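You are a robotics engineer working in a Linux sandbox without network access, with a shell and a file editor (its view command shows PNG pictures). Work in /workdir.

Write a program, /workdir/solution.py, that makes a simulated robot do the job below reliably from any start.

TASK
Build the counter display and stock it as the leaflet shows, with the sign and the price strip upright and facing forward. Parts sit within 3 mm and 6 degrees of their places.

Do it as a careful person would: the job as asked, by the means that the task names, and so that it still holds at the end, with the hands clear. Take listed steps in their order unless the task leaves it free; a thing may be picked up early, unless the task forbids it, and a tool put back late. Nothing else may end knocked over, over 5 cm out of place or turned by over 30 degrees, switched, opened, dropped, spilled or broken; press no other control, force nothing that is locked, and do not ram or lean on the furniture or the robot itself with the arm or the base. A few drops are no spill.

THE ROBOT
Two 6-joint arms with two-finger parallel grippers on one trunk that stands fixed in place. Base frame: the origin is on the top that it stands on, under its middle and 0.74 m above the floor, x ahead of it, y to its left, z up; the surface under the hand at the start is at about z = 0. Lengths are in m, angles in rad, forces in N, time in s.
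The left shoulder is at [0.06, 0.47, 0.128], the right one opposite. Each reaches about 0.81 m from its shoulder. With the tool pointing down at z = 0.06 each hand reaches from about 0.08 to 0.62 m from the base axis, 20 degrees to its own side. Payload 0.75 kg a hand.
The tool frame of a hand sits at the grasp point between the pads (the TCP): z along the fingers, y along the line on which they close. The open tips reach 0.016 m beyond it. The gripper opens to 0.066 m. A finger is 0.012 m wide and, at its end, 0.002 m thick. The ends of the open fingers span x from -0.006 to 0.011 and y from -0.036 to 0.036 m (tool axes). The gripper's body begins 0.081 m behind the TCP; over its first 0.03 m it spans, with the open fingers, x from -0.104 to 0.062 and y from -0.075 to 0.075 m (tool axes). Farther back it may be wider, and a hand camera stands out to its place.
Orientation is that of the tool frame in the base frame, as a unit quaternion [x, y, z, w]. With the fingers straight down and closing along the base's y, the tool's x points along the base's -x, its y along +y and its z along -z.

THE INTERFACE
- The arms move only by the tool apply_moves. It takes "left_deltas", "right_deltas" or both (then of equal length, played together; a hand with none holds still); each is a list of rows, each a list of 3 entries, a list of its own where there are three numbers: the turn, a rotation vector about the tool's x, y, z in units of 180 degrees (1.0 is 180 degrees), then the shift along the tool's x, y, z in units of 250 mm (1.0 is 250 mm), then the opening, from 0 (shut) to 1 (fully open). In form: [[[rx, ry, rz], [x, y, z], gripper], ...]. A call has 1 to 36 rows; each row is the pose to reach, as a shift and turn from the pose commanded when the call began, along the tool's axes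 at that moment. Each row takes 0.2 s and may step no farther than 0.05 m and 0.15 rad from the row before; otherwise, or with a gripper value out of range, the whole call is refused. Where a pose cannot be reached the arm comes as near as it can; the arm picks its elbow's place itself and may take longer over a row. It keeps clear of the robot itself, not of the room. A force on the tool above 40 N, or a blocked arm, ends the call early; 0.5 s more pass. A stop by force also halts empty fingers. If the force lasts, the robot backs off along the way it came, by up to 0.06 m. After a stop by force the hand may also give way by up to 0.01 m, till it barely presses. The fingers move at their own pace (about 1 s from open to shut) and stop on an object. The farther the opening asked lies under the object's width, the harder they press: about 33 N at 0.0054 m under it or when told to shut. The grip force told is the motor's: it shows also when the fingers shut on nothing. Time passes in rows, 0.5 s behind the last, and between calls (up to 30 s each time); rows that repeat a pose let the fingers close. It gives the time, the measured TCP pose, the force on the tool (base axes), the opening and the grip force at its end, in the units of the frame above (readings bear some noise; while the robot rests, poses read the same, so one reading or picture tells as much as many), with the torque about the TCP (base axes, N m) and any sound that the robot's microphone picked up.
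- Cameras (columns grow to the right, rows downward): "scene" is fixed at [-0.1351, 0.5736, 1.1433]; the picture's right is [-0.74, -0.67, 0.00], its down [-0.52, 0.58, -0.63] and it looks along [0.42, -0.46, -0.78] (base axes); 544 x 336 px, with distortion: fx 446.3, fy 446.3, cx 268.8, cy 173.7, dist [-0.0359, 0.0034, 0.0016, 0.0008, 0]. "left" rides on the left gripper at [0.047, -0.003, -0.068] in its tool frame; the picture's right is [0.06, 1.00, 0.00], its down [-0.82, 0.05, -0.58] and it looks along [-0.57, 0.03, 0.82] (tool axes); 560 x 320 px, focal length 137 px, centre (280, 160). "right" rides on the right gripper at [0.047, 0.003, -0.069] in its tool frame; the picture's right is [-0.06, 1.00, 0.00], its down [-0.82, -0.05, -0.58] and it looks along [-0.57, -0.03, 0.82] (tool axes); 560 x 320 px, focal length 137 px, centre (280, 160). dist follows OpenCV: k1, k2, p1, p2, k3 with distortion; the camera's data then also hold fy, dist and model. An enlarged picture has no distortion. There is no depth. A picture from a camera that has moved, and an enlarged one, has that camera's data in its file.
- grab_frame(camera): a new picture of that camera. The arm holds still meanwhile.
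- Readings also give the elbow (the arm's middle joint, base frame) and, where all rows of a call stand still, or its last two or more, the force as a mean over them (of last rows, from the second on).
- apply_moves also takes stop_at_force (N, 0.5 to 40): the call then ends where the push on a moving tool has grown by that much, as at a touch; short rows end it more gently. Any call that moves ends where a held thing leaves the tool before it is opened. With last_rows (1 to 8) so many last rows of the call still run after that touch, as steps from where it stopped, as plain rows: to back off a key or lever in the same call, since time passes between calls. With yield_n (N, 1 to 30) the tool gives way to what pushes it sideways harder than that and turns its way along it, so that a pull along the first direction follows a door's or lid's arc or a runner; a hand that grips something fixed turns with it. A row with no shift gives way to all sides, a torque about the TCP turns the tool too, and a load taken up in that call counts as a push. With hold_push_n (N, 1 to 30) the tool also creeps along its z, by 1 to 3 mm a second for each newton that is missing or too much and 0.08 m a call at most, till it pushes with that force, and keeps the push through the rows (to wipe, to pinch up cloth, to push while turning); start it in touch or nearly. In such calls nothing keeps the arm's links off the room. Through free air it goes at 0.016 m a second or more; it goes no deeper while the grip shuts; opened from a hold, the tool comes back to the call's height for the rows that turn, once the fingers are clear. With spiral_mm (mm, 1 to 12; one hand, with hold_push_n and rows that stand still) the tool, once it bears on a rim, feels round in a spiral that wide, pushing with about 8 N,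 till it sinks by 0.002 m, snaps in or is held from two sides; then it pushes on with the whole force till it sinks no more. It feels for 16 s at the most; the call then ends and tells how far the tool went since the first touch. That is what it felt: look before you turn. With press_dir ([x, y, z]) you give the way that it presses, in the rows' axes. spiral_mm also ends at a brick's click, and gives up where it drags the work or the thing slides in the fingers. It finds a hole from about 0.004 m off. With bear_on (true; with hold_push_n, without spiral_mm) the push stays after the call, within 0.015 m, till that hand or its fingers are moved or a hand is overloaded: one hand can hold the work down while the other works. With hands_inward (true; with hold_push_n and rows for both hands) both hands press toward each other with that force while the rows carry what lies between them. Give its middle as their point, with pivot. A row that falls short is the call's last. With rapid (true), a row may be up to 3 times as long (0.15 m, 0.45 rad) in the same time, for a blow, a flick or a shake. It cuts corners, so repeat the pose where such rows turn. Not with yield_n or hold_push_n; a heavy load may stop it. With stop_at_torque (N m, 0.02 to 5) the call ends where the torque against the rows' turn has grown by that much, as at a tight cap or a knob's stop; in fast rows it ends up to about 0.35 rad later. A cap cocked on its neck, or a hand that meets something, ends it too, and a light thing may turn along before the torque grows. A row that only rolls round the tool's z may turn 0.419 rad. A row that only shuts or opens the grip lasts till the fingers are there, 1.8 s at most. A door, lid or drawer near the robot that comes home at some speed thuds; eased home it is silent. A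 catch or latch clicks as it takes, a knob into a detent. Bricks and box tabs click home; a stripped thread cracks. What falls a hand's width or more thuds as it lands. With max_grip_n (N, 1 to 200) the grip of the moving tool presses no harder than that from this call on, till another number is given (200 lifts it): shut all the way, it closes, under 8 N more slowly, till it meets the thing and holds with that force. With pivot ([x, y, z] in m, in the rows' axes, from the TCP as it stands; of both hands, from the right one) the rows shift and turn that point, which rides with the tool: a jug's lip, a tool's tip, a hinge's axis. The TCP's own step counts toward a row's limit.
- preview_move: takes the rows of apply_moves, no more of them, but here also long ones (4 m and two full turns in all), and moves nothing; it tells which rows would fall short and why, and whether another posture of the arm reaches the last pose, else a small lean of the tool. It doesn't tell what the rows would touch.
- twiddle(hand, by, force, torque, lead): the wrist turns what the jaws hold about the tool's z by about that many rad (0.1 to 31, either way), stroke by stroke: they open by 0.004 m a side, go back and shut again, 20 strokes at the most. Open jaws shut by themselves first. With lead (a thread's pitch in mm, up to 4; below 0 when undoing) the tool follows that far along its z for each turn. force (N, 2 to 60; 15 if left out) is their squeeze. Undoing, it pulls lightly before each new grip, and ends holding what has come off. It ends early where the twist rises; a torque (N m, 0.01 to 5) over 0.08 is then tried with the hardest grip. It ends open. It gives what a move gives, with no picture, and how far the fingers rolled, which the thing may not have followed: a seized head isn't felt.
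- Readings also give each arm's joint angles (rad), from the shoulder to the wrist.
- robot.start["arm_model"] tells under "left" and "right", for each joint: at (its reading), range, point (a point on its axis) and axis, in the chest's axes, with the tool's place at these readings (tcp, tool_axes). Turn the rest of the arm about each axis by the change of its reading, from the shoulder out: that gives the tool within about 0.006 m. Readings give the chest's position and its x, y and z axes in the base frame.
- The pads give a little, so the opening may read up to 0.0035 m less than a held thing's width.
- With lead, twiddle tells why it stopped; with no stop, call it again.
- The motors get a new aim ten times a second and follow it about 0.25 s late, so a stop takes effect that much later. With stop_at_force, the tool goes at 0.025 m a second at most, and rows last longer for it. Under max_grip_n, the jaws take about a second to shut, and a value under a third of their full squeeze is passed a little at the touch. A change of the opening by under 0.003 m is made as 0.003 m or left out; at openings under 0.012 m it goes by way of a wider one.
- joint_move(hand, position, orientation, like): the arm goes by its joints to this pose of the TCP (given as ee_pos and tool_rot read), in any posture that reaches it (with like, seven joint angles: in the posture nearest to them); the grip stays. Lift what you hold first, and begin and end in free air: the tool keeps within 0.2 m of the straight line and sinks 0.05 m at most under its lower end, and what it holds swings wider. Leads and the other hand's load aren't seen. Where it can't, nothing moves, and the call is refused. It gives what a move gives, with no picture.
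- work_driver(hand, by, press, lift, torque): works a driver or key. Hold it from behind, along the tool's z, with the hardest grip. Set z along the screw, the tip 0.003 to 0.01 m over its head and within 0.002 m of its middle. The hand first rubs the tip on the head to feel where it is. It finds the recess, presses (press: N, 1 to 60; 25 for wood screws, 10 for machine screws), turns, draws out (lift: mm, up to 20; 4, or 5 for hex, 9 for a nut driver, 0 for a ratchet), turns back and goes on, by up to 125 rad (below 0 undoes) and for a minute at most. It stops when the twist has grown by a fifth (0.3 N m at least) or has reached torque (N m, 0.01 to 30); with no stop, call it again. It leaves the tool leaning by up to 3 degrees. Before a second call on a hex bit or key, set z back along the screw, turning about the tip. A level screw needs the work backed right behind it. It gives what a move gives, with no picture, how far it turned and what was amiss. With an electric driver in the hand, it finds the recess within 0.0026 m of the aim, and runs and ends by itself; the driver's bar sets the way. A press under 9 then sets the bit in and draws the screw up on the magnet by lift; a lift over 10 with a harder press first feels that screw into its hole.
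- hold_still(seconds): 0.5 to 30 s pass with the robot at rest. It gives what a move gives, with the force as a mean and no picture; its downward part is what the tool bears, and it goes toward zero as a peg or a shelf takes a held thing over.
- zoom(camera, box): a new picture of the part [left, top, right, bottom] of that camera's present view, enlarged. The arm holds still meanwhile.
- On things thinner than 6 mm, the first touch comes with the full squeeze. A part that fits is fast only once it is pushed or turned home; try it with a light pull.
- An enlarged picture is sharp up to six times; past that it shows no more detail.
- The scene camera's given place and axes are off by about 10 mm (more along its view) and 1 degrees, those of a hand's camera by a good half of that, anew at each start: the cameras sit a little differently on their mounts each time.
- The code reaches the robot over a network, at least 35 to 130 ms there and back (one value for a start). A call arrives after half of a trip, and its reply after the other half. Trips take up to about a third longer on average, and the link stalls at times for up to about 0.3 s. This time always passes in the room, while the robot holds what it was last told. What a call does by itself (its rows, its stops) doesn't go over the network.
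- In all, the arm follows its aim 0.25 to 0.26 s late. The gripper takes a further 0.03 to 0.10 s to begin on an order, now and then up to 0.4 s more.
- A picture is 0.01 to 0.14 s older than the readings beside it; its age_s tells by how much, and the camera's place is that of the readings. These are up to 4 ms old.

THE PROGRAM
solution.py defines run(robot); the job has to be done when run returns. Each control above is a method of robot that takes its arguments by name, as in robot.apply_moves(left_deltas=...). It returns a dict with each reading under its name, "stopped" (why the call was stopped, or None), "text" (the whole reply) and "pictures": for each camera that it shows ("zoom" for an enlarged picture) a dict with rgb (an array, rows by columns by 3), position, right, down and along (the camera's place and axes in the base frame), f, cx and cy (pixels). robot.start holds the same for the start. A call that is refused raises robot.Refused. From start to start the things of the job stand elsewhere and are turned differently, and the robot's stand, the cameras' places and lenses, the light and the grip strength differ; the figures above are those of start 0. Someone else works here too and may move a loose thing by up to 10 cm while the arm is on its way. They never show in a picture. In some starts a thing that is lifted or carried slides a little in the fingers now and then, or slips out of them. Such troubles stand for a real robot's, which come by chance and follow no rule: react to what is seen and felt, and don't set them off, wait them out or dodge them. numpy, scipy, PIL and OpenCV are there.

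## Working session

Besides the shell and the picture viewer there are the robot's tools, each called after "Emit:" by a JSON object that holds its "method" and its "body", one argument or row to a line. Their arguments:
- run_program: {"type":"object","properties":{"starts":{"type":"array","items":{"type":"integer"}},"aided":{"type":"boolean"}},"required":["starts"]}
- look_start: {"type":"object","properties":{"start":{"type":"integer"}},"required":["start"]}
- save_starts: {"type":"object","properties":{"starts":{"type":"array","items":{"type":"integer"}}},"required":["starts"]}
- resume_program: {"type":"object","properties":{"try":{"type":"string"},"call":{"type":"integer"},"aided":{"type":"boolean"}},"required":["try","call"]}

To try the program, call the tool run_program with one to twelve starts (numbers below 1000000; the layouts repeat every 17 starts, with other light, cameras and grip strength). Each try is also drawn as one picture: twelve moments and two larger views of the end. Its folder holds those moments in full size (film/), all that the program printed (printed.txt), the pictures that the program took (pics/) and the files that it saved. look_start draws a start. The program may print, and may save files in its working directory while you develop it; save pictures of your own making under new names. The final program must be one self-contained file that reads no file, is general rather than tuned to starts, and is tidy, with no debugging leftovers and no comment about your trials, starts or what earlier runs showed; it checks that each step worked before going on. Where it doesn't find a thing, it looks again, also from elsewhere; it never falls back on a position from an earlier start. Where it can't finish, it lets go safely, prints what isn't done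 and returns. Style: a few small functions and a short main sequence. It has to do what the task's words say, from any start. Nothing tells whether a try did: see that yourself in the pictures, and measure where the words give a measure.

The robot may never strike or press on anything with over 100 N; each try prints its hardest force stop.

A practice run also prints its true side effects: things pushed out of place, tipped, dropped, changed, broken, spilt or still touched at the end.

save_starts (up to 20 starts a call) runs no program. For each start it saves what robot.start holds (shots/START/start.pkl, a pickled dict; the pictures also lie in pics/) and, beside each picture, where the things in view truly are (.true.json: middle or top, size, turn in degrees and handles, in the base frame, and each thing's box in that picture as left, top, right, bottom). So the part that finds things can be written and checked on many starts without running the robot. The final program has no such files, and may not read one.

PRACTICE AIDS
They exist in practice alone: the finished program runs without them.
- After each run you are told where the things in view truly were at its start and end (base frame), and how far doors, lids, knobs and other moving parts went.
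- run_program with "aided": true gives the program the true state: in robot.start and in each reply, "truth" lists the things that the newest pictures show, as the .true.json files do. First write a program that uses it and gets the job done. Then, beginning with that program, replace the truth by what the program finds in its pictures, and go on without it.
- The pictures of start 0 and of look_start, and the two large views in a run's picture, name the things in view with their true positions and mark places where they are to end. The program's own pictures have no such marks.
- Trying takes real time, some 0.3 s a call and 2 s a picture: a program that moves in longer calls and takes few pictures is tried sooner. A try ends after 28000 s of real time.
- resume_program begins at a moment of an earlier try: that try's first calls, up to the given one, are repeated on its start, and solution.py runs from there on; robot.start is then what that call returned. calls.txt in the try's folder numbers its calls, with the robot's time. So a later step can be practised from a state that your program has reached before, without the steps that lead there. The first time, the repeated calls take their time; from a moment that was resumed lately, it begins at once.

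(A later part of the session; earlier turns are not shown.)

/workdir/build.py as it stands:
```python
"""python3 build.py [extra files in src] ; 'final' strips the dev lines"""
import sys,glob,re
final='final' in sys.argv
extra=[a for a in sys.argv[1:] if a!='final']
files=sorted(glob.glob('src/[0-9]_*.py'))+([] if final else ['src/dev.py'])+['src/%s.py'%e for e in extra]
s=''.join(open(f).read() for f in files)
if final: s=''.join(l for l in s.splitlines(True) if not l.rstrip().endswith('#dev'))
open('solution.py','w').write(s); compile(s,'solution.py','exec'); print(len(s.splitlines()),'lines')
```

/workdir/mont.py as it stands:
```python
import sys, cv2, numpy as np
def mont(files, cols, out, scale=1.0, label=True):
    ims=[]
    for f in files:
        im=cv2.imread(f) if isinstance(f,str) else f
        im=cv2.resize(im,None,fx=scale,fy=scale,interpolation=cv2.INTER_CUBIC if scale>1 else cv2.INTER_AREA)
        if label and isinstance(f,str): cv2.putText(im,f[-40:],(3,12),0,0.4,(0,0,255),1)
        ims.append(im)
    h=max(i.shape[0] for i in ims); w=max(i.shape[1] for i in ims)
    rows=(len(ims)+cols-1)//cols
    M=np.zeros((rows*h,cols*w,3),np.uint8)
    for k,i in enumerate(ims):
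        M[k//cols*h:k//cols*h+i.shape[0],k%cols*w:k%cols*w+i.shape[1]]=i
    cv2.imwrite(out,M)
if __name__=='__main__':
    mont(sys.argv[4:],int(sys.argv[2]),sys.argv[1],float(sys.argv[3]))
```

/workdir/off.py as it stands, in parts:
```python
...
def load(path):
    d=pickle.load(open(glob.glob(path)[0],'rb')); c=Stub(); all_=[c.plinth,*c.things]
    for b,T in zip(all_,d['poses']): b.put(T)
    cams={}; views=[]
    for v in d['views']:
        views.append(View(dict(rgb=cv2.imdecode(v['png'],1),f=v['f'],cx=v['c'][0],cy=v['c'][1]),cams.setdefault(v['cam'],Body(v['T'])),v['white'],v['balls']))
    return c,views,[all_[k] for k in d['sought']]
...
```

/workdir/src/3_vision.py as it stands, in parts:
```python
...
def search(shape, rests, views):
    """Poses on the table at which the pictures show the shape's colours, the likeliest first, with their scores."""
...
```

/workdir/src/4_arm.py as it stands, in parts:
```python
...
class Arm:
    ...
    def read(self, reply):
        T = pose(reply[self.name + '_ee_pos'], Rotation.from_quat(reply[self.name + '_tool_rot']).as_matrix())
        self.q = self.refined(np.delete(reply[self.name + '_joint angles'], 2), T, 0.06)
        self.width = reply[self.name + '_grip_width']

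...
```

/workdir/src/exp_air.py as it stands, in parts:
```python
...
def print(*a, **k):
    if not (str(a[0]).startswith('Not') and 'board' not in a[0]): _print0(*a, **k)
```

Emit:
{"method": "run_program", "body": {
  "starts": [0,1,2,3,4,5,7,8,9,11,12,13],
  "aided": true
}}

```text
start 0: the program ran to its end; ended at 1426 s after 620 calls; force stops 0; side effects: none; picture: runs/030_start0/film.png
truly, at the start (base frame, m): stepped side middle [0.351, 0.211, 0.076], turned 0.0 degrees; stepped side middle [0.421, 0.211, 0.076], turned 0.0 degrees; blue header sign middle [0.491, 0.215, 0.047], turned -90.0 degrees; yellow price strip middle [0.291, 0.215, 0.022], turned -90.0 degrees; white step board middle [0.275, -0.361, 0.007], turned -90.0 degrees; green step board middle [0.356, -0.357, 0.007], turned -86.0 degrees; sealed spray middle [0.597, -0.049, 0.039], turned 31.0 degrees; orange balm jar middle [0.089, -0.102, 0.017], turned 78.0 degrees; sealed spray middle [0.508, -0.115, 0.039], turned -76.0 degrees; teal balm jar middle [0.452, -0.467, 0.017], turned -98.0 degrees; sealed spray middle [0.461, -0.55, 0.039], turned -166.0 degrees; purple balm jar middle [0.468, -0.284, 0.017], turned -47.0 degrees; sealed spray middle [0.184, -0.191, 0.039], turned -44.0 degrees; display plinth middle [0.366, -0.07, 0.01], turned -90.0 degrees; display leaflet middle [0.647, -0.365, 0.133], turned -89.0 degrees
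truly, at the end (base frame, m): stepped side middle [0.377, -0.176, 0.078], turned -90.0 degrees; stepped side middle [0.377, 0.035, 0.078], turned -90.0 degrees; blue header sign middle [0.491, 0.215, 0.047], turned -90.0 degrees; yellow price strip middle [0.289, 0.217, 0.022], turned -90.0 degrees; white step board middle [0.236, 0.051, 0.019], turned 34.0 degrees; green step board middle [0.391, -0.07, 0.089], turned 90.0 degrees; red balm jar middle [0.52, -0.027, 0.017], turned -156.0 degrees; sealed spray middle [0.597, -0.049, 0.039], turned 31.0 degrees; orange balm jar middle [0.089, -0.102, 0.017], turned 78.0 degrees; sealed spray middle [0.508, -0.115, 0.039], turned -76.0 degrees; teal balm jar middle [0.452, -0.467, 0.017], turned -98.0 degrees; sealed spray middle [0.461, -0.55, 0.039], turned -166.0 degrees; purple balm jar middle [0.468, -0.284, 0.017], turned -47.0 degrees; sealed spray middle [0.003, -0.251, 0.015], turned 174.0 degrees; green crossbar middle [0.386, 0.58, 0.008], turned -86.0 degrees; white plunger middle [0.296, 0.67, 0.018], turned 90.0 degrees
Trouble: EXP slip, width 0.0000
Trouble: the white board is not where it was
Trouble: the white board is not where it was
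Trouble: the white board is not where it was
Trouble: EXP slip, width 0.0000

start 1: the program ran to its end; ended at 1508 s after 666 calls; force stops 4, the hardest at 58 N; side effects: none; picture: runs/030_start1/film.png
truly, at the start (base frame, m): stepped side middle [0.351, 0.211, 0.076], turned 0.0 degrees; stepped side middle [0.421, 0.211, 0.076], turned 0.0 degrees; blue header sign middle [0.491, 0.215, 0.047], turned -90.0 degrees; yellow price strip middle [0.291, 0.215, 0.022], turned -90.0 degrees; white step board middle [0.235, -0.365, 0.007], turned 113.0 degrees; green step board middle [0.381, -0.353, 0.007], turned -102.0 degrees; red balm jar middle [0.189, -0.093, 0.017], turned -31.0 degrees; sealed spray middle [0.475, -0.444, 0.039], turned 137.0 degrees; orange balm jar middle [0.517, 0.035, 0.017], turned 65.0 degrees; sealed spray middle [0.515, -0.029, 0.039], turned 50.0 degrees; teal balm jar middle [0.518, -0.101, 0.017], turned -139.0 degrees; sealed spray middle [0.487, -0.371, 0.039], turned -63.0 degrees; purple balm jar middle [0.488, -0.239, 0.017], turned -109.0 degrees; sealed spray middle [0.37, -0.515, 0.039], turned -171.0 degrees; display plinth middle [0.366, -0.07, 0.01], turned -90.0 degrees; spindle middle [0.486, 0.55, 0.048], turned 90.0 degrees
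truly, at the end (base frame, m): stepped side middle [0.378, -0.174, 0.078], turned -90.0 degrees; stepped side middle [0.376, 0.035, 0.078], turned -89.0 degrees; blue header sign middle [0.491, 0.215, 0.047], turned -90.0 degrees; yellow price strip middle [0.291, 0.215, 0.022], turned -90.0 degrees; white step board middle [0.291, -0.294, 0.016], turned 156.0 degrees; green step board middle [0.381, -0.353, 0.007], turned -102.0 degrees; red balm jar middle [0.189, -0.093, 0.017], turned -31.0 degrees; sealed spray middle [0.475, -0.444, 0.039], turned 137.0 degrees; orange balm jar middle [0.517, 0.035, 0.017], turned 65.0 degrees; sealed spray middle [0.515, -0.029, 0.039], turned 50.0 degrees; teal balm jar middle [0.518, -0.101, 0.017], turned -139.0 degrees; sealed spray middle [0.487, -0.371, 0.039], turned -63.0 degrees; purple balm jar middle [0.488, -0.239, 0.017], turned -109.0 degrees; sealed spray middle [0.37, -0.515, 0.039], turned -171.0 degrees; spindle middle [0.486, 0.55, 0.048], turned 90.0 degrees; green crossbar middle [0.386, 0.58, 0.008], turned -86.0 degrees
Trouble: EXP slip, width 0.0000
Trouble: the white board is not where it was
Trouble: the white board is not where it was
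Trouble: the white board is not where it was
stopped in row 3 (right hand): the force on the tool passed its limit at 51 N (the readings are from after the stop); the commanded pose is now the measured one

start 2: the program ran to its end; ended at 1074 s after 487 calls; force stops 0; side effects: none; picture: runs/030_start2/film.png
truly, at the start (base frame, m): stepped side middle [0.301, 0.311, 0.076], turned 0.0 degrees; stepped side middle [0.371, 0.311, 0.076], turned 0.0 degrees; blue header sign middle [0.441, 0.315, 0.047], turned -90.0 degrees; yellow price strip middle [0.241, 0.315, 0.022], turned -90.0 degrees; white step board middle [0.254, -0.292, 0.007], turned -98.0 degrees; green step board middle [0.362, -0.247, 0.007], turned -93.0 degrees; red balm jar middle [0.053, -0.268, 0.017], turned 117.0 degrees; sealed spray middle [0.558, -0.013, 0.039], turned 83.0 degrees; orange balm jar middle [0.36, -0.47, 0.017], turned 11.0 degrees; sealed spray middle [0.429, -0.397, 0.039], turned 155.0 degrees; teal balm jar middle [0.086, -0.163, 0.017], turned 97.0 degrees; sealed spray middle [0.151, -0.045, 0.039], turned -164.0 degrees; purple balm jar middle [0.451, -0.216, 0.017], turned 5.0 degrees; sealed spray middle [0.481, 0.037, 0.039], turned -147.0 degrees; display plinth middle [0.316, 0.03, 0.01], turned -90.0 degrees; display leaflet middle [0.594, -0.275, 0.133], turned -89.0 degrees
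truly, at the end (base frame, m): stepped side middle [0.327, -0.076, 0.078], turned -90.0 degrees; stepped side middle [0.328, 0.134, 0.078], turned -90.0 degrees; blue header sign middle [0.441, 0.315, 0.047], turned -90.0 degrees; yellow price strip middle [0.241, 0.315, 0.022], turned -90.0 degrees; white step board middle [0.291, 0.03, 0.049], turned -90.0 degrees; green step board middle [0.342, 0.029, 0.089], turned -90.0 degrees; red balm jar middle [0.053, -0.268, 0.017], turned 117.0 degrees; sealed spray middle [0.558, -0.013, 0.039], turned 83.0 degrees; orange balm jar middle [0.36, -0.47, 0.017], turned 11.0 degrees; sealed spray middle [0.429, -0.397, 0.039], turned 155.0 degrees; teal balm jar middle [0.086, -0.163, 0.017], turned 97.0 degrees; sealed spray middle [0.151, -0.045, 0.039], turned -164.0 degrees; purple balm jar middle [0.451, -0.216, 0.017], turned 5.0 degrees; sealed spray middle [0.481, 0.037, 0.039], turned -147.0 degrees; spindle middle [0.436, 0.65, 0.048], turned 90.0 degrees; blue coupling middle [0.311, -0.662, 0.008], turned 90.0 degrees
Trouble: EXP slip, width 0.0000
Trouble: EXP slip, width 0.0000
Trouble: the right arm was stopped: stopped in row 5 (right hand): the held thing left the tool; the commanded pose is now the measured one
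Trouble: the green board did not stay where it was put

start 3: the program ran to its end; ended at 883 s after 389 calls; force stops 0; side effects: none; picture: runs/030_start3/film.png
truly, at the start (base frame, m): stepped side middle [0.251, 0.361, 0.076], turned 0.0 degrees; stepped side middle [0.321, 0.361, 0.076], turned 0.0 degrees; blue header sign middle [0.391, 0.365, 0.047], turned -90.0 degrees; yellow price strip middle [0.191, 0.365, 0.022], turned -90.0 degrees; white step board middle [0.04, -0.195, 0.007], turned 101.0 degrees; green step board middle [0.256, -0.2, 0.007], turned -88.0 degrees; red balm jar middle [0.389, -0.008, 0.017], turned 35.0 degrees; sealed spray middle [0.396, 0.182, 0.039], turned -56.0 degrees; orange balm jar middle [0.409, 0.061, 0.017], turned 157.0 degrees; sealed spray middle [0.149, -0.137, 0.039], turned 172.0 degrees; teal balm jar middle [0.376, -0.287, 0.017], turned -30.0 degrees; sealed spray middle [0.381, -0.391, 0.039], turned -71.0 degrees; purple balm jar middle [0.249, -0.374, 0.017], turned -151.0 degrees; sealed spray middle [0.171, -0.214, 0.039], turned -34.0 degrees; display plinth middle [0.266, 0.08, 0.01], turned -90.0 degrees; display leaflet middle [0.533, -0.223, 0.133], turned -90.0 degrees
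truly, at the end (base frame, m): stepped side middle [0.277, -0.028, 0.078], turned -91.0 degrees; stepped side middle [0.28, 0.183, 0.078], turned -90.0 degrees; blue header sign middle [0.391, 0.365, 0.047], turned -90.0 degrees; yellow price strip middle [0.191, 0.365, 0.022], turned -90.0 degrees; white step board middle [0.242, 0.079, 0.049], turned 89.0 degrees; green step board middle [0.291, 0.018, 0.08], turned -91.0 degrees; red balm jar middle [0.389, -0.008, 0.017], turned 35.0 degrees; sealed spray middle [0.396, 0.182, 0.039], turned -56.0 degrees; orange balm jar middle [0.409, 0.061, 0.017], turned 157.0 degrees; sealed spray middle [0.149, -0.137, 0.039], turned 172.0 degrees; teal balm jar middle [0.376, -0.287, 0.017], turned -30.0 degrees; sealed spray middle [0.381, -0.391, 0.039], turned -71.0 degrees; purple balm jar middle [0.249, -0.374, 0.017], turned -151.0 degrees; sealed spray middle [0.171, -0.214, 0.039], turned -34.0 degrees; blue coupling middle [0.261, -0.612, 0.008], turned 90.0 degrees; spindle middle [0.386, 0.7, 0.048], turned 90.0 degrees
Trouble: EXP slip, width 0.0000
Trouble: EXP slip, width 0.0000
Trouble: the green board has not been found
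Not done: the green board is not in its place.

start 4: the program ran to its end; ended at 1224 s after 525 calls; force stops 0; side effects: none; picture: runs/030_start4/film.png
truly, at the start (base frame, m): stepped side middle [0.351, 0.211, 0.076], turned 0.0 degrees; stepped side middle [0.421, 0.211, 0.076], turned 0.0 degrees; blue header sign middle [0.491, 0.215, 0.047], turned -90.0 degrees; yellow price strip middle [0.291, 0.215, 0.022], turned -90.0 degrees; white step board middle [0.22, -0.371, 0.007], turned 118.0 degrees; green step board middle [0.35, -0.351, 0.007], turned -89.0 degrees; red balm jar middle [0.497, -0.102, 0.017], turned 94.0 degrees; sealed spray middle [0.461, -0.315, 0.039], turned -71.0 degrees; orange balm jar middle [0.561, 0.075, 0.017], turned -52.0 degrees; sealed spray middle [0.162, -0.171, 0.039], turned 55.0 degrees; teal balm jar middle [0.476, -0.538, 0.017], turned 114.0 degrees; sealed spray middle [0.465, -0.372, 0.039], turned 14.0 degrees; purple balm jar middle [0.487, -0.237, 0.017], turned 168.0 degrees; sealed spray middle [0.479, -0.428, 0.039], turned -142.0 degrees; display plinth middle [0.366, -0.07, 0.01], turned -90.0 degrees; display leaflet middle [0.631, -0.42, 0.133], turned -91.0 degrees
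truly, at the end (base frame, m): stepped side middle [0.378, -0.174, 0.078], turned -90.0 degrees; stepped side middle [0.376, 0.036, 0.078], turned -90.0 degrees; blue header sign middle [0.491, 0.215, 0.047], turned -90.0 degrees; yellow price strip middle [0.291, 0.215, 0.022], turned -90.0 degrees; white step board middle [0.342, -0.069, 0.049], turned 90.0 degrees; green step board middle [0.29, -0.215, 0.019], turned -66.0 degrees; red balm jar middle [0.497, -0.102, 0.017], turned 94.0 degrees; sealed spray middle [0.461, -0.315, 0.039], turned -71.0 degrees; orange balm jar middle [0.561, 0.075, 0.017], turned -52.0 degrees; sealed spray middle [0.162, -0.171, 0.039], turned 55.0 degrees; teal balm jar middle [0.476, -0.538, 0.017], turned 114.0 degrees; sealed spray middle [0.465, -0.372, 0.039], turned 14.0 degrees; purple balm jar middle [0.487, -0.237, 0.017], turned 168.0 degrees; sealed spray middle [0.479, -0.428, 0.039], turned -142.0 degrees; white plunger middle [0.296, 0.67, 0.018], turned 90.0 degrees; green crossbar middle [0.386, 0.58, 0.008], turned -86.0 degrees
Trouble: EXP slip, width 0.0000
Trouble: EXP slip, width 0.0000
Trouble: the green board is not where it was
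Trouble: the green board is not where it was
Trouble: the green board has not been found

start 5: the program ran to its end; ended at 1514 s after 597 calls; force stops 0; side effects: none; picture: runs/030_start5/film.png
truly, at the start (base frame, m): stepped side middle [0.301, 0.311, 0.076], turned 0.0 degrees; stepped side middle [0.371, 0.311, 0.076], turned 0.0 degrees; blue header sign middle [0.441, 0.315, 0.047], turned -90.0 degrees; yellow price strip middle [0.241, 0.315, 0.022], turned -90.0 degrees; white step board middle [0.228, -0.301, 0.007], turned -77.0 degrees; green step board middle [0.329, -0.25, 0.007], turned -85.0 degrees; red balm jar middle [0.386, -0.446, 0.017], turned 161.0 degrees; sealed spray middle [0.099, 0.021, 0.039], turned 112.0 degrees; orange balm jar middle [0.509, 0.109, 0.017], turned -7.0 degrees; sealed spray middle [0.453, -0.071, 0.039], turned -133.0 degrees; teal balm jar middle [0.128, -0.262, 0.017], turned -40.0 degrees; sealed spray middle [0.487, 0.045, 0.039], turned 16.0 degrees; purple balm jar middle [0.404, -0.266, 0.017], turned -166.0 degrees; sealed spray middle [0.586, 0.052, 0.039], turned -62.0 degrees; display plinth middle [0.316, 0.03, 0.01], turned -90.0 degrees; display leaflet middle [0.549, -0.329, 0.133], turned -88.0 degrees
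truly, at the end (base frame, m): stepped side middle [0.327, -0.075, 0.078], turned -90.0 degrees; stepped side middle [0.328, 0.135, 0.078], turned -90.0 degrees; blue header sign middle [0.441, 0.315, 0.047], turned -90.0 degrees; yellow price strip middle [0.241, 0.315, 0.022], turned -90.0 degrees; white step board middle [0.207, 0.047, 0.007], turned -89.0 degrees; green step board middle [0.264, -0.002, 0.027], turned 58.0 degrees; red balm jar middle [0.386, -0.446, 0.017], turned 161.0 degrees; sealed spray middle [0.099, 0.021, 0.039], turned 112.0 degrees; orange balm jar middle [0.509, 0.109, 0.017], turned -7.0 degrees; sealed spray middle [0.453, -0.071, 0.039], turned -133.0 degrees; teal balm jar middle [0.128, -0.262, 0.017], turned -40.0 degrees; sealed spray middle [0.487, 0.045, 0.039], turned 16.0 degrees; purple balm jar middle [0.404, -0.266, 0.017], turned -166.0 degrees; sealed spray middle [0.586, 0.052, 0.039], turned -62.0 degrees; blue coupling middle [0.311, -0.662, 0.008], turned 90.0 degrees; black plug middle [0.421, -0.665, 0.007], turned 90.0 degrees
Trouble: EXP slip, width 0.0000
Trouble: the white board is not where it was
Trouble: the white board is not where it was
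Trouble: the white board is not where it was
Trouble: EXP slip, width 0.0000

start 7: the program ran to its end; ended at 1232 s after 506 calls; force stops 0; side effects: none; picture: runs/030_start7/film.png
truly, at the start (base frame, m): stepped side middle [0.351, 0.311, 0.076], turned 0.0 degrees; stepped side middle [0.421, 0.311, 0.076], turned 0.0 degrees; blue header sign middle [0.491, 0.315, 0.047], turned -90.0 degrees; yellow price strip middle [0.291, 0.315, 0.022], turned -90.0 degrees; white step board middle [0.137, -0.221, 0.007], turned 65.0 degrees; green step board middle [0.374, -0.309, 0.007], turned -88.0 degrees; red balm jar middle [0.528, -0.024, 0.017], turned 6.0 degrees; sealed spray middle [0.577, 0.051, 0.039], turned -166.0 degrees; orange balm jar middle [0.506, 0.109, 0.017], turned 113.0 degrees; sealed spray middle [0.442, -0.227, 0.039], turned -39.0 degrees; teal balm jar middle [0.455, -0.342, 0.017], turned 174.0 degrees; sealed spray middle [0.156, -0.025, 0.039], turned -103.0 degrees; purple balm jar middle [0.489, -0.166, 0.017], turned -21.0 degrees; sealed spray middle [0.455, -0.287, 0.039], turned -20.0 degrees; display plinth middle [0.366, 0.03, 0.01], turned -90.0 degrees; display leaflet middle [0.646, -0.294, 0.133], turned -89.0 degrees
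truly, at the end (base frame, m): stepped side middle [0.377, -0.075, 0.078], turned -90.0 degrees; stepped side middle [0.377, 0.135, 0.078], turned -90.0 degrees; blue header sign middle [0.491, 0.315, 0.047], turned -90.0 degrees; yellow price strip middle [0.291, 0.315, 0.022], turned -90.0 degrees; white step board middle [0.305, 0.002, 0.027], turned 74.0 degrees; green step board middle [0.391, 0.03, 0.089], turned -90.0 degrees; red balm jar middle [0.528, -0.024, 0.017], turned 6.0 degrees; sealed spray middle [0.577, 0.051, 0.039], turned -166.0 degrees; orange balm jar middle [0.506, 0.109, 0.017], turned 113.0 degrees; sealed spray middle [0.442, -0.227, 0.039], turned -39.0 degrees; teal balm jar middle [0.455, -0.342, 0.017], turned 174.0 degrees; sealed spray middle [0.156, -0.025, 0.039], turned -103.0 degrees; purple balm jar middle [0.489, -0.166, 0.017], turned -21.0 degrees; sealed spray middle [0.455, -0.287, 0.039], turned -20.0 degrees; spindle middle [0.486, 0.65, 0.048], turned 90.0 degrees; green crossbar middle [0.386, 0.68, 0.008], turned -86.0 degrees
Trouble: EXP slip, width 0.0000
Trouble: the right arm was stopped: stopped in row 25 (right hand): the held thing left the tool; the commanded pose is now the measured one
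Trouble: neither arm can take the white board to its place
Trouble: the white board has not been found
Trouble: EXP slip, width 0.0000

start 8: the program ran to its end; ended at 974 s after 437 calls; force stops 0; side effects: none; picture: runs/030_start8/film.png
truly, at the start (base frame, m): stepped side middle [0.301, 0.361, 0.076], turned 0.0 degrees; stepped side middle [0.371, 0.361, 0.076], turned 0.0 degrees; blue header sign middle [0.441, 0.365, 0.047], turned -90.0 degrees; yellow price strip middle [0.241, 0.365, 0.022], turned -90.0 degrees; white step board middle [0.124, -0.186, 0.007], turned -38.0 degrees; green step board middle [0.291, -0.21, 0.007], turned -92.0 degrees; red balm jar middle [0.26, -0.368, 0.017], turned -171.0 degrees; sealed spray middle [0.575, 0.062, 0.039], turned 120.0 degrees; orange balm jar middle [0.493, 0.018, 0.017], turned -79.0 degrees; sealed spray middle [0.451, 0.14, 0.039], turned -108.0 degrees; teal balm jar middle [0.355, -0.379, 0.017], turned -12.0 degrees; sealed spray middle [0.422, -0.133, 0.039], turned -179.0 degrees; purple balm jar middle [0.141, 0.129, 0.017], turned -138.0 degrees; sealed spray middle [0.452, -0.336, 0.039], turned 27.0 degrees; display plinth middle [0.316, 0.08, 0.01], turned -90.0 degrees; display leaflet middle [0.597, -0.247, 0.133], turned -91.0 degrees
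truly, at the end (base frame, m): stepped side middle [0.328, -0.025, 0.078], turned -91.0 degrees; stepped side middle [0.33, 0.185, 0.078], turned -90.0 degrees; blue header sign middle [0.441, 0.365, 0.047], turned -90.0 degrees; yellow price strip middle [0.241, 0.365, 0.022], turned -90.0 degrees; white step board middle [0.293, 0.08, 0.049], turned 89.0 degrees; green step board middle [0.31, 0.053, 0.075], turned -102.0 degrees; red balm jar middle [0.26, -0.368, 0.017], turned -171.0 degrees; sealed spray middle [0.575, 0.062, 0.039], turned 120.0 degrees; orange balm jar middle [0.493, 0.018, 0.017], turned -79.0 degrees; sealed spray middle [0.451, 0.14, 0.039], turned -108.0 degrees; teal balm jar middle [0.355, -0.379, 0.017], turned -12.0 degrees; sealed spray middle [0.422, -0.133, 0.039], turned -179.0 degrees; purple balm jar middle [0.141, 0.129, 0.017], turned -138.0 degrees; sealed spray middle [0.452, -0.336, 0.039], turned 27.0 degrees; blue coupling middle [0.311, -0.612, 0.008], turned 90.0 degrees; black plug middle [0.421, -0.615, 0.007], turned 90.0 degrees
Trouble: EXP slip, width 0.0000
Trouble: EXP slip, width 0.0000
Trouble: the green board has not been found
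Trouble: the green board has not been found
Not done: the green board is not in its place.

start 9: the program ran to its end; ended at 1282 s after 552 calls; force stops 0; side effects: none; picture: runs/030_start9/film.png
truly, at the start (base frame, m): stepped side middle [0.351, 0.261, 0.076], turned 0.0 degrees; stepped side middle [0.421, 0.261, 0.076], turned 0.0 degrees; blue header sign middle [0.491, 0.265, 0.047], turned -90.0 degrees; yellow price strip middle [0.291, 0.265, 0.022], turned -90.0 degrees; white step board middle [0.161, -0.248, 0.007], turned -81.0 degrees; green step board middle [0.349, -0.309, 0.007], turned -88.0 degrees; red balm jar middle [0.431, -0.349, 0.017], turned 49.0 degrees; sealed spray middle [0.235, 0.108, 0.039], turned 70.0 degrees; orange balm jar middle [0.483, -0.084, 0.017], turned -64.0 degrees; sealed spray middle [0.253, -0.195, 0.039], turned -111.0 degrees; teal balm jar middle [0.428, -0.265, 0.017], turned -175.0 degrees; sealed spray middle [0.583, -0.048, 0.039], turned 110.0 degrees; purple balm jar middle [0.495, 0.043, 0.017], turned 90.0 degrees; sealed spray middle [0.495, -0.266, 0.039], turned 52.0 degrees; display plinth middle [0.366, -0.02, 0.01], turned -90.0 degrees; display leaflet middle [0.637, -0.32, 0.133], turned -90.0 degrees
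truly, at the end (base frame, m): stepped side middle [0.377, -0.126, 0.078], turned -90.0 degrees; stepped side middle [0.377, 0.083, 0.078], turned -90.0 degrees; blue header sign middle [0.491, 0.265, 0.047], turned -90.0 degrees; yellow price strip middle [0.291, 0.265, 0.022], turned -90.0 degrees; white step board middle [0.34, -0.021, 0.049], turned 90.0 degrees; green step board middle [0.337, -0.065, 0.063], turned -104.0 degrees; red balm jar middle [0.431, -0.349, 0.017], turned 49.0 degrees; sealed spray middle [0.235, 0.108, 0.039], turned 70.0 degrees; orange balm jar middle [0.483, -0.084, 0.017], turned -64.0 degrees; sealed spray middle [0.253, -0.195, 0.039], turned -111.0 degrees; teal balm jar middle [0.428, -0.265, 0.017], turned -175.0 degrees; sealed spray middle [0.583, -0.048, 0.039], turned 110.0 degrees; purple balm jar middle [0.495, 0.043, 0.017], turned 90.0 degrees; sealed spray middle [0.495, -0.266, 0.039], turned 52.0 degrees; green crossbar middle [0.386, 0.63, 0.008], turned -86.0 degrees; spindle middle [0.486, 0.6, 0.048], turned 90.0 degrees
Trouble: the white board is not where it was
Trouble: the right arm was stopped: stopped in row 6 (right hand): the held thing left the tool; the commanded pose is now the measured one
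Trouble: EXP slip, width 0.0000
Trouble: the green board has not been found
Trouble: the green board has not been found

start 11: the program ran to its end; ended at 1555 s after 614 calls; force stops 0; side effects: none; picture: runs/030_start11/film.png
truly, at the start (base frame, m): stepped side middle [0.301, 0.361, 0.076], turned 0.0 degrees; stepped side middle [0.371, 0.361, 0.076], turned 0.0 degrees; blue header sign middle [0.441, 0.365, 0.047], turned -90.0 degrees; yellow price strip middle [0.241, 0.365, 0.022], turned -90.0 degrees; white step board middle [0.138, -0.185, 0.007], turned -127.0 degrees; green step board middle [0.306, -0.2, 0.007], turned -88.0 degrees; red balm jar middle [0.405, -0.127, 0.017], turned 107.0 degrees; sealed spray middle [0.376, -0.206, 0.039], turned -143.0 degrees; orange balm jar middle [0.101, 0.066, 0.017], turned 148.0 degrees; sealed spray middle [0.509, 0.174, 0.039], turned 100.0 degrees; teal balm jar middle [0.377, -0.28, 0.017], turned 174.0 degrees; sealed spray middle [0.473, 0.105, 0.039], turned -152.0 degrees; purple balm jar middle [0.215, -0.348, 0.017], turned -74.0 degrees; sealed spray middle [0.43, -0.245, 0.039], turned 89.0 degrees; display plinth middle [0.316, 0.08, 0.01], turned -90.0 degrees; display leaflet middle [0.559, -0.206, 0.133], turned -90.0 degrees
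truly, at the end (base frame, m): stepped side middle [0.327, -0.019, 0.078], turned -90.0 degrees; stepped side middle [0.327, 0.184, 0.078], turned -90.0 degrees; blue header sign middle [0.441, 0.365, 0.047], turned -90.0 degrees; yellow price strip middle [0.241, 0.365, 0.022], turned -90.0 degrees; white step board middle [0.173, -0.045, 0.04], turned 167.0 degrees; green step board middle [0.303, -0.141, 0.038], turned -78.0 degrees; red balm jar middle [0.405, -0.127, 0.017], turned 107.0 degrees; sealed spray middle [0.376, -0.206, 0.039], turned -143.0 degrees; orange balm jar middle [0.101, 0.066, 0.017], turned 148.0 degrees; sealed spray middle [0.509, 0.174, 0.039], turned 100.0 degrees; teal balm jar middle [0.377, -0.28, 0.017], turned 174.0 degrees; sealed spray middle [0.473, 0.105, 0.039], turned -152.0 degrees; purple balm jar middle [0.215, -0.348, 0.017], turned -74.0 degrees; sealed spray middle [0.43, -0.245, 0.039], turned 89.0 degrees; blue coupling middle [0.311, -0.612, 0.008], turned 90.0 degrees; spindle middle [0.436, 0.7, 0.048], turned 90.0 degrees
Trouble: EXP slip, width 0.0000
Trouble: the white board is not where it was
Trouble: the white board is not where it was
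Trouble: the white board is not where it was
Trouble: EXP slip, width 0.0000

start 12: the program ran to its end; ended at 888 s after 420 calls; force stops 0; side effects: none; picture: runs/030_start12/film.png
truly, at the start (base frame, m): stepped side middle [0.301, 0.261, 0.076], turned 0.0 degrees; stepped side middle [0.371, 0.261, 0.076], turned 0.0 degrees; blue header sign middle [0.441, 0.265, 0.047], turned -90.0 degrees; yellow price strip middle [0.241, 0.265, 0.022], turned -90.0 degrees; white step board middle [0.095, -0.174, 0.007], turned 77.0 degrees; green step board middle [0.306, -0.29, 0.007], turned -87.0 degrees; red balm jar middle [0.404, -0.389, 0.017], turned -2.0 degrees; sealed spray middle [0.498, 0.006, 0.039], turned -83.0 degrees; orange balm jar middle [0.191, 0.058, 0.017], turned -101.0 degrees; sealed spray middle [0.563, 0.032, 0.039], turned 151.0 degrees; teal balm jar middle [0.44, -0.46, 0.017], turned -75.0 degrees; sealed spray middle [0.441, -0.009, 0.039], turned -76.0 degrees; purple balm jar middle [0.43, -0.276, 0.017], turned -15.0 degrees; sealed spray middle [0.227, -0.405, 0.039], turned 69.0 degrees; display plinth middle [0.316, -0.02, 0.01], turned -90.0 degrees; display leaflet middle [0.585, -0.29, 0.133], turned -89.0 degrees
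truly, at the end (base frame, m): stepped side middle [0.328, -0.127, 0.078], turned -90.0 degrees; stepped side middle [0.326, 0.083, 0.078], turned -90.0 degrees; blue header sign middle [0.441, 0.265, 0.047], turned -90.0 degrees; yellow price strip middle [0.241, 0.265, 0.022], turned -90.0 degrees; white step board middle [0.292, -0.021, 0.049], turned 90.0 degrees; green step board middle [0.341, -0.022, 0.089], turned -89.0 degrees; red balm jar middle [0.404, -0.389, 0.017], turned -2.0 degrees; sealed spray middle [0.498, 0.006, 0.039], turned -83.0 degrees; orange balm jar middle [0.191, 0.058, 0.017], turned -101.0 degrees; sealed spray middle [0.563, 0.032, 0.039], turned 151.0 degrees; teal balm jar middle [0.44, -0.46, 0.017], turned -75.0 degrees; sealed spray middle [0.441, -0.009, 0.039], turned -76.0 degrees; purple balm jar middle [0.433, -0.277, 0.017], turned -16.0 degrees; sealed spray middle [0.227, -0.405, 0.039], turned 69.0 degrees; spindle middle [0.436, 0.6, 0.048], turned 90.0 degrees; green crossbar middle [0.336, 0.63, 0.008], turned -86.0 degrees
Trouble: EXP slip, width 0.0000
Trouble: EXP slip, width 0.0000

start 13: the program ran to its end; ended at 1170 s after 514 calls; force stops 0; side effects: none; picture: runs/030_start13/film.png
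truly, at the start (base frame, m): stepped side middle [0.301, 0.261, 0.076], turned 0.0 degrees; stepped side middle [0.371, 0.261, 0.076], turned 0.0 degrees; blue header sign middle [0.441, 0.265, 0.047], turned -90.0 degrees; yellow price strip middle [0.241, 0.265, 0.022], turned -90.0 degrees; white step board middle [0.224, -0.284, 0.007], turned -93.0 degrees; green step board middle [0.307, -0.345, 0.007], turned -91.0 degrees; red balm jar middle [0.08, -0.274, 0.017], turned -157.0 degrees; sealed spray middle [0.574, 0.037, 0.039], turned 55.0 degrees; orange balm jar middle [0.448, 0.027, 0.017], turned 4.0 degrees; sealed spray middle [0.443, -0.234, 0.039], turned -64.0 degrees; teal balm jar middle [0.435, -0.488, 0.017], turned 34.0 degrees; sealed spray middle [0.462, 0.099, 0.039], turned -90.0 degrees; purple balm jar middle [0.456, -0.173, 0.017], turned -83.0 degrees; sealed spray middle [0.4, -0.414, 0.039], turned -135.0 degrees; display plinth middle [0.316, -0.02, 0.01], turned -90.0 degrees; display leaflet middle [0.594, -0.339, 0.133], turned -89.0 degrees
truly, at the end (base frame, m): stepped side middle [0.327, -0.125, 0.078], turned -90.0 degrees; stepped side middle [0.327, 0.085, 0.078], turned -90.0 degrees; blue header sign middle [0.441, 0.265, 0.047], turned -90.0 degrees; yellow price strip middle [0.241, 0.265, 0.022], turned -90.0 degrees; white step board middle [0.225, -0.05, 0.023], turned 77.0 degrees; green step board middle [0.341, -0.021, 0.089], turned -90.0 degrees; red balm jar middle [0.08, -0.274, 0.017], turned -157.0 degrees; sealed spray middle [0.574, 0.037, 0.039], turned 55.0 degrees; orange balm jar middle [0.448, 0.027, 0.017], turned 4.0 degrees; sealed spray middle [0.443, -0.234, 0.039], turned -64.0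 degrees; teal balm jar middle [0.435, -0.488, 0.017], turned 34.0 degrees; sealed spray middle [0.462, 0.099, 0.039], turned -90.0 degrees; purple balm jar middle [0.456, -0.173, 0.017], turned -83.0 degrees; sealed spray middle [0.4, -0.414, 0.039], turned -135.0 degrees; spindle middle [0.436, 0.6, 0.048], turned 90.0 degrees; green crossbar middle [0.336, 0.63, 0.008], turned -86.0 degrees
Trouble: EXP slip, width 0.0000
Trouble: the white board has not been found
Trouble: the white board has not been found
Trouble: the white board has not been found
Trouble: EXP slip, width 0.0000
```

```bash
cd /workdir; for n in 0 1 2 3 4 5 7 8 9 11 12 13; do echo "== $n"; grep -A3 -E 'EXP drop|left the tool' runs/030_start$n/log.txt | grep -E 'EXP drop|truth|left the' | cut -c6-120 | awk '/EXP drop/{k=$3; print; next} /truth/{if ($2==k||k=="") print; next} {print}' | sed 's/step board//; s/Trouble: the right arm was stopped: //' | cut -c1-90; done
```

```text
== 0
EXP drop white board at 0.89 [ 0.291 -0.084  0.196]
   truth white  [0.236, 0.051, 0.019] 34.0 6 [0.0, 0.039]
EXP drop green board at 0.62 [ 0.359 -0.185  0.206]
   truth green  [0.247, -0.22, 0.007] 130.0 180 [0.0, 0.014]
== 1
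EXP drop white board at 0.23 [ 0.314 -0.29   0.14 ]
   truth white  [0.289, -0.294, 0.016] 156.0 4 [0.0, 0.031]
== 2
EXP drop white board at 0.18 [ 0.248 -0.289  0.127]
   truth white  [0.248, -0.286, 0.007] -95.0 0 [0.0, 0.014]
EXP drop green board at 0.51 [ 0.387 -0.105  0.191]
   truth green  [0.366, -0.17, 0.007] -163.0 180 [0.0, 0.014]
stopped in row 5 (right hand): the held thing left the tool; the commanded pose
   truth green  [0.366, -0.171, 0.007] -162.0 180 [0.0, 0.014]
== 3
EXP drop white board at 0.67 [ 0.114 -0.231  0.066]
   truth white  [0.057, -0.232, 0.007] 121.0 0 [0.0, 0.014]
EXP drop green board at 0.62 [0.328 0.016 0.204]
   truth green  [0.291, 0.018, 0.08] -91.0 27 [0.02, 0.141]
== 4
EXP drop white board at 0.35 [ 0.332 -0.278  0.148]
   truth white  [0.304, -0.262, 0.019] 167.0 6 [0.0, 0.038]
EXP drop green board at 0.41 [ 0.421 -0.283  0.253]
   truth green  [0.29, -0.215, 0.019] -66.0 148 [0.0, 0.037]
== 5
EXP drop white board at 0.8 [0.271 0.065 0.17 ]
   truth white  [0.216, 0.044, 0.017] -90.0 25 [0.0, 0.033]
EXP drop green board at 0.83 [0.314 0.03  0.214]
   truth green  [0.264, -0.002, 0.027] 58.0 0 [0.02, 0.034]
== 7
EXP drop white board at 0.37 [ 0.216 -0.113  0.111]
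   truth white  [0.231, -0.11, 0.007] -12.0 0 [0.0, 0.014]
stopped in row 25 (right hand): the held thing left the tool; the commanded pos
   truth white  [0.305, 0.002, 0.027] 74.0 0 [0.02, 0.034]
EXP drop green board at 0.41 [ 0.351 -0.257  0.2  ]
   truth green  [0.36, -0.239, 0.007] -83.0 0 [0.0, 0.014]
== 8
EXP drop white board at 0.81 [0.223 0.032 0.127]
   truth white  [0.213, 0.002, 0.007] -88.0 0 [0.0, 0.014]
EXP drop green board at 0.64 [0.316 0.056 0.236]
   truth green  [0.31, 0.053, 0.075] -102.0 35 [0.056, 0.095]
== 9
stopped in row 6 (right hand): the held thing left the tool; the commanded pose
   truth white  [0.105, -0.194, 0.007] -79.0 0 [0.0, 0.014]
   truth green  [0.349, -0.309, 0.007] -88.0 0 [0.0, 0.014]
EXP drop green board at 0.75 [ 0.344 -0.059  0.187]
   truth green  [0.337, -0.065, 0.063] -104.0 0 [0.056, 0.07]
== 11
EXP drop white board at 0.44 [ 0.218 -0.042  0.13 ]
   truth white  [0.198, -0.057, 0.02] 162.0 12 [0.0, 0.039]
EXP drop green board at 0.21 [ 0.343 -0.117  0.152]
   truth green  [0.303, -0.141, 0.038] -78.0 21 [0.0, 0.075]
== 12
EXP drop white board at 0.2 [ 0.132 -0.137  0.124]
   truth white  [0.12, -0.152, 0.007] 104.0 0 [0.0, 0.014]
EXP drop green board at 0.5 [ 0.345 -0.17   0.193]
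   truth green  [0.301, -0.208, 0.007] -23.0 0 [0.0, 0.014]
== 13
EXP drop white board at 0.94 [ 0.269 -0.048  0.127]
   truth white  [0.225, -0.05, 0.023] 77.0 18 [0.0, 0.045]
EXP drop green board at 0.28 [ 0.345 -0.302  0.192]
   truth green  [0.331, -0.304, 0.007] -89.0 0 [0.0, 0.014]
```

```bash
cd /workdir; python3 build.py; cat > tmp/cases.py <<'EOF'
import re
def cases(prefix):
    out=[]
    for r in sorted(glob.glob('runs/%s_*'%prefix)):
        truth={}; 
        for l in open(r+'/log.txt'):
            m=re.search(r'truth (.*?) \[(.*?)\] (\S+) (\S+) \[(.*?)\]',l)
            if m: truth.setdefault(m[1],[]).append((np.array(eval(m[2])),float(m[3]),float(m[4]),eval(m[5])))
            m=re.search(r'#(\d+)survey',l)
            if m and truth: out.append((r+'/%ssurvey.pkl'%m[1],truth)); truth={}
    return out
EOF
python3 - <<'EOF'
exec(open('off.py').read()); exec(open('tmp/cases.py').read())
ims=[]
for p,t in cases('030'):
    d=pickle.load(open(p,'rb'))
    s=' '.join('%s %s %d'%(k[0],v[0][0],v[0][2]) for k,v in t.items() if not d['done'][2 if k[0]=='w' else 3] and (v[0][2]>1 or v[0][0][2]>0.009))
    if s: print(p[9:],s)
fs=['0/trouble0*','3/trouble0*','4/trouble0*','5/trouble0*','8/trouble0*','11/trouble0*','13/trouble0*','9/trouble0*','1/trouble0*']
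ims=[cv2.imread(sorted(glob.glob('runs/030_start'+f))[-1])[40:290,130:430] for f in fs]
cv2.imwrite('tmp/v.jpg',cv2.resize(np.vstack([np.hstack(ims[k:k+3]) for k in (0,3,6)]),None,fx=1.4,fy=1.4,interpolation=cv2.INTER_CUBIC))
EOF
```

```text
1648 lines
start0/031survey.pkl w [0.236 0.051 0.019] 6
start0/035survey.pkl w [0.236 0.051 0.019] 6
start0/039survey.pkl w [0.236 0.051 0.019] 6
start0/041survey.pkl w [0.236 0.051 0.019] 6
start0/046survey.pkl w [0.236 0.051 0.019] 6 g [ 0.247 -0.22   0.007] 180
start0/055survey.pkl w [0.236 0.051 0.019] 6 g [ 0.391 -0.07   0.089] 180
start1/029survey.pkl w [ 0.289 -0.294  0.016] 4
start1/033survey.pkl w [ 0.289 -0.294  0.016] 4
start1/036survey.pkl w [ 0.289 -0.294  0.016] 4
start1/039survey.pkl w [ 0.289 -0.294  0.016] 4
start1/042survey.pkl w [ 0.29  -0.294  0.016] 4
start1/045survey.pkl w [ 0.29  -0.294  0.016] 4
start1/048survey.pkl w [ 0.291 -0.294  0.016] 4
start1/051survey.pkl w [ 0.291 -0.294  0.016] 4
start11/021survey.pkl w [ 0.198 -0.057  0.02 ] 12
start11/023survey.pkl w [ 0.198 -0.057  0.02 ] 12
start11/025survey.pkl w [ 0.198 -0.057  0.02 ] 12
start11/027survey.pkl w [ 0.198 -0.057  0.02 ] 12
start11/032survey.pkl w [ 0.173 -0.045  0.04 ] 21 g [ 0.303 -0.141  0.038] 21
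start11/035survey.pkl w [ 0.173 -0.045  0.04 ] 21 g [ 0.303 -0.141  0.038] 21
start11/037survey.pkl w [ 0.173 -0.045  0.04 ] 21 g [ 0.303 -0.141  0.038] 21
start11/039survey.pkl w [ 0.173 -0.045  0.04 ] 21 g [ 0.303 -0.141  0.038] 21
start13/029survey.pkl w [ 0.225 -0.05   0.023] 18
start13/030survey.pkl w [ 0.225 -0.05   0.023] 18
start13/031survey.pkl w [ 0.225 -0.05   0.023] 18
start13/032survey.pkl w [ 0.225 -0.05   0.023] 18
start13/037survey.pkl w [ 0.225 -0.05   0.023] 18
start2/034survey.pkl g [ 0.366 -0.17   0.007] 180
start2/038survey.pkl g [ 0.366 -0.171  0.007] 180
start2/047survey.pkl g [0.342 0.029 0.089] 180
start3/034survey.pkl g [0.291 0.018 0.08 ] 27
start3/036survey.pkl g [0.291 0.018 0.08 ] 27
start4/029survey.pkl w [ 0.304 -0.262  0.019] 6
start4/043survey.pkl g [ 0.29  -0.215  0.019] 148
start4/045survey.pkl g [ 0.29  -0.215  0.019] 148
start4/047survey.pkl g [ 0.29  -0.215  0.019] 148
start4/048survey.pkl g [ 0.29  -0.215  0.019] 148
start5/021survey.pkl w [0.216 0.044 0.017] 25
start5/023survey.pkl w [0.216 0.044 0.017] 25
start5/026survey.pkl w [0.216 0.044 0.017] 25
start5/028survey.pkl w [0.216 0.044 0.017] 25
start5/033survey.pkl g [ 0.264 -0.002  0.027] 0
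start5/034survey.pkl g [ 0.264 -0.002  0.027] 0
start5/035survey.pkl g [ 0.264 -0.002  0.027] 0
start5/036survey.pkl g [ 0.264 -0.002  0.027] 0
start7/026survey.pkl w [0.305 0.002 0.027] 0
start7/027survey.pkl w [0.305 0.002 0.027] 0
start7/028survey.pkl w [0.305 0.002 0.027] 0
start7/033survey.pkl w [0.305 0.002 0.027] 0
start8/034survey.pkl g [0.31  0.053 0.075] 35
start8/035survey.pkl g [0.31  0.053 0.075] 35
start8/037survey.pkl g [0.31  0.053 0.075] 35
start9/044survey.pkl g [ 0.337 -0.065  0.063] 0
start9/045survey.pkl g [ 0.337 -0.065  0.063] 0
start9/046survey.pkl g [ 0.337 -0.065  0.063] 0
start9/047survey.pkl g [ 0.337 -0.065  0.063] 0
```

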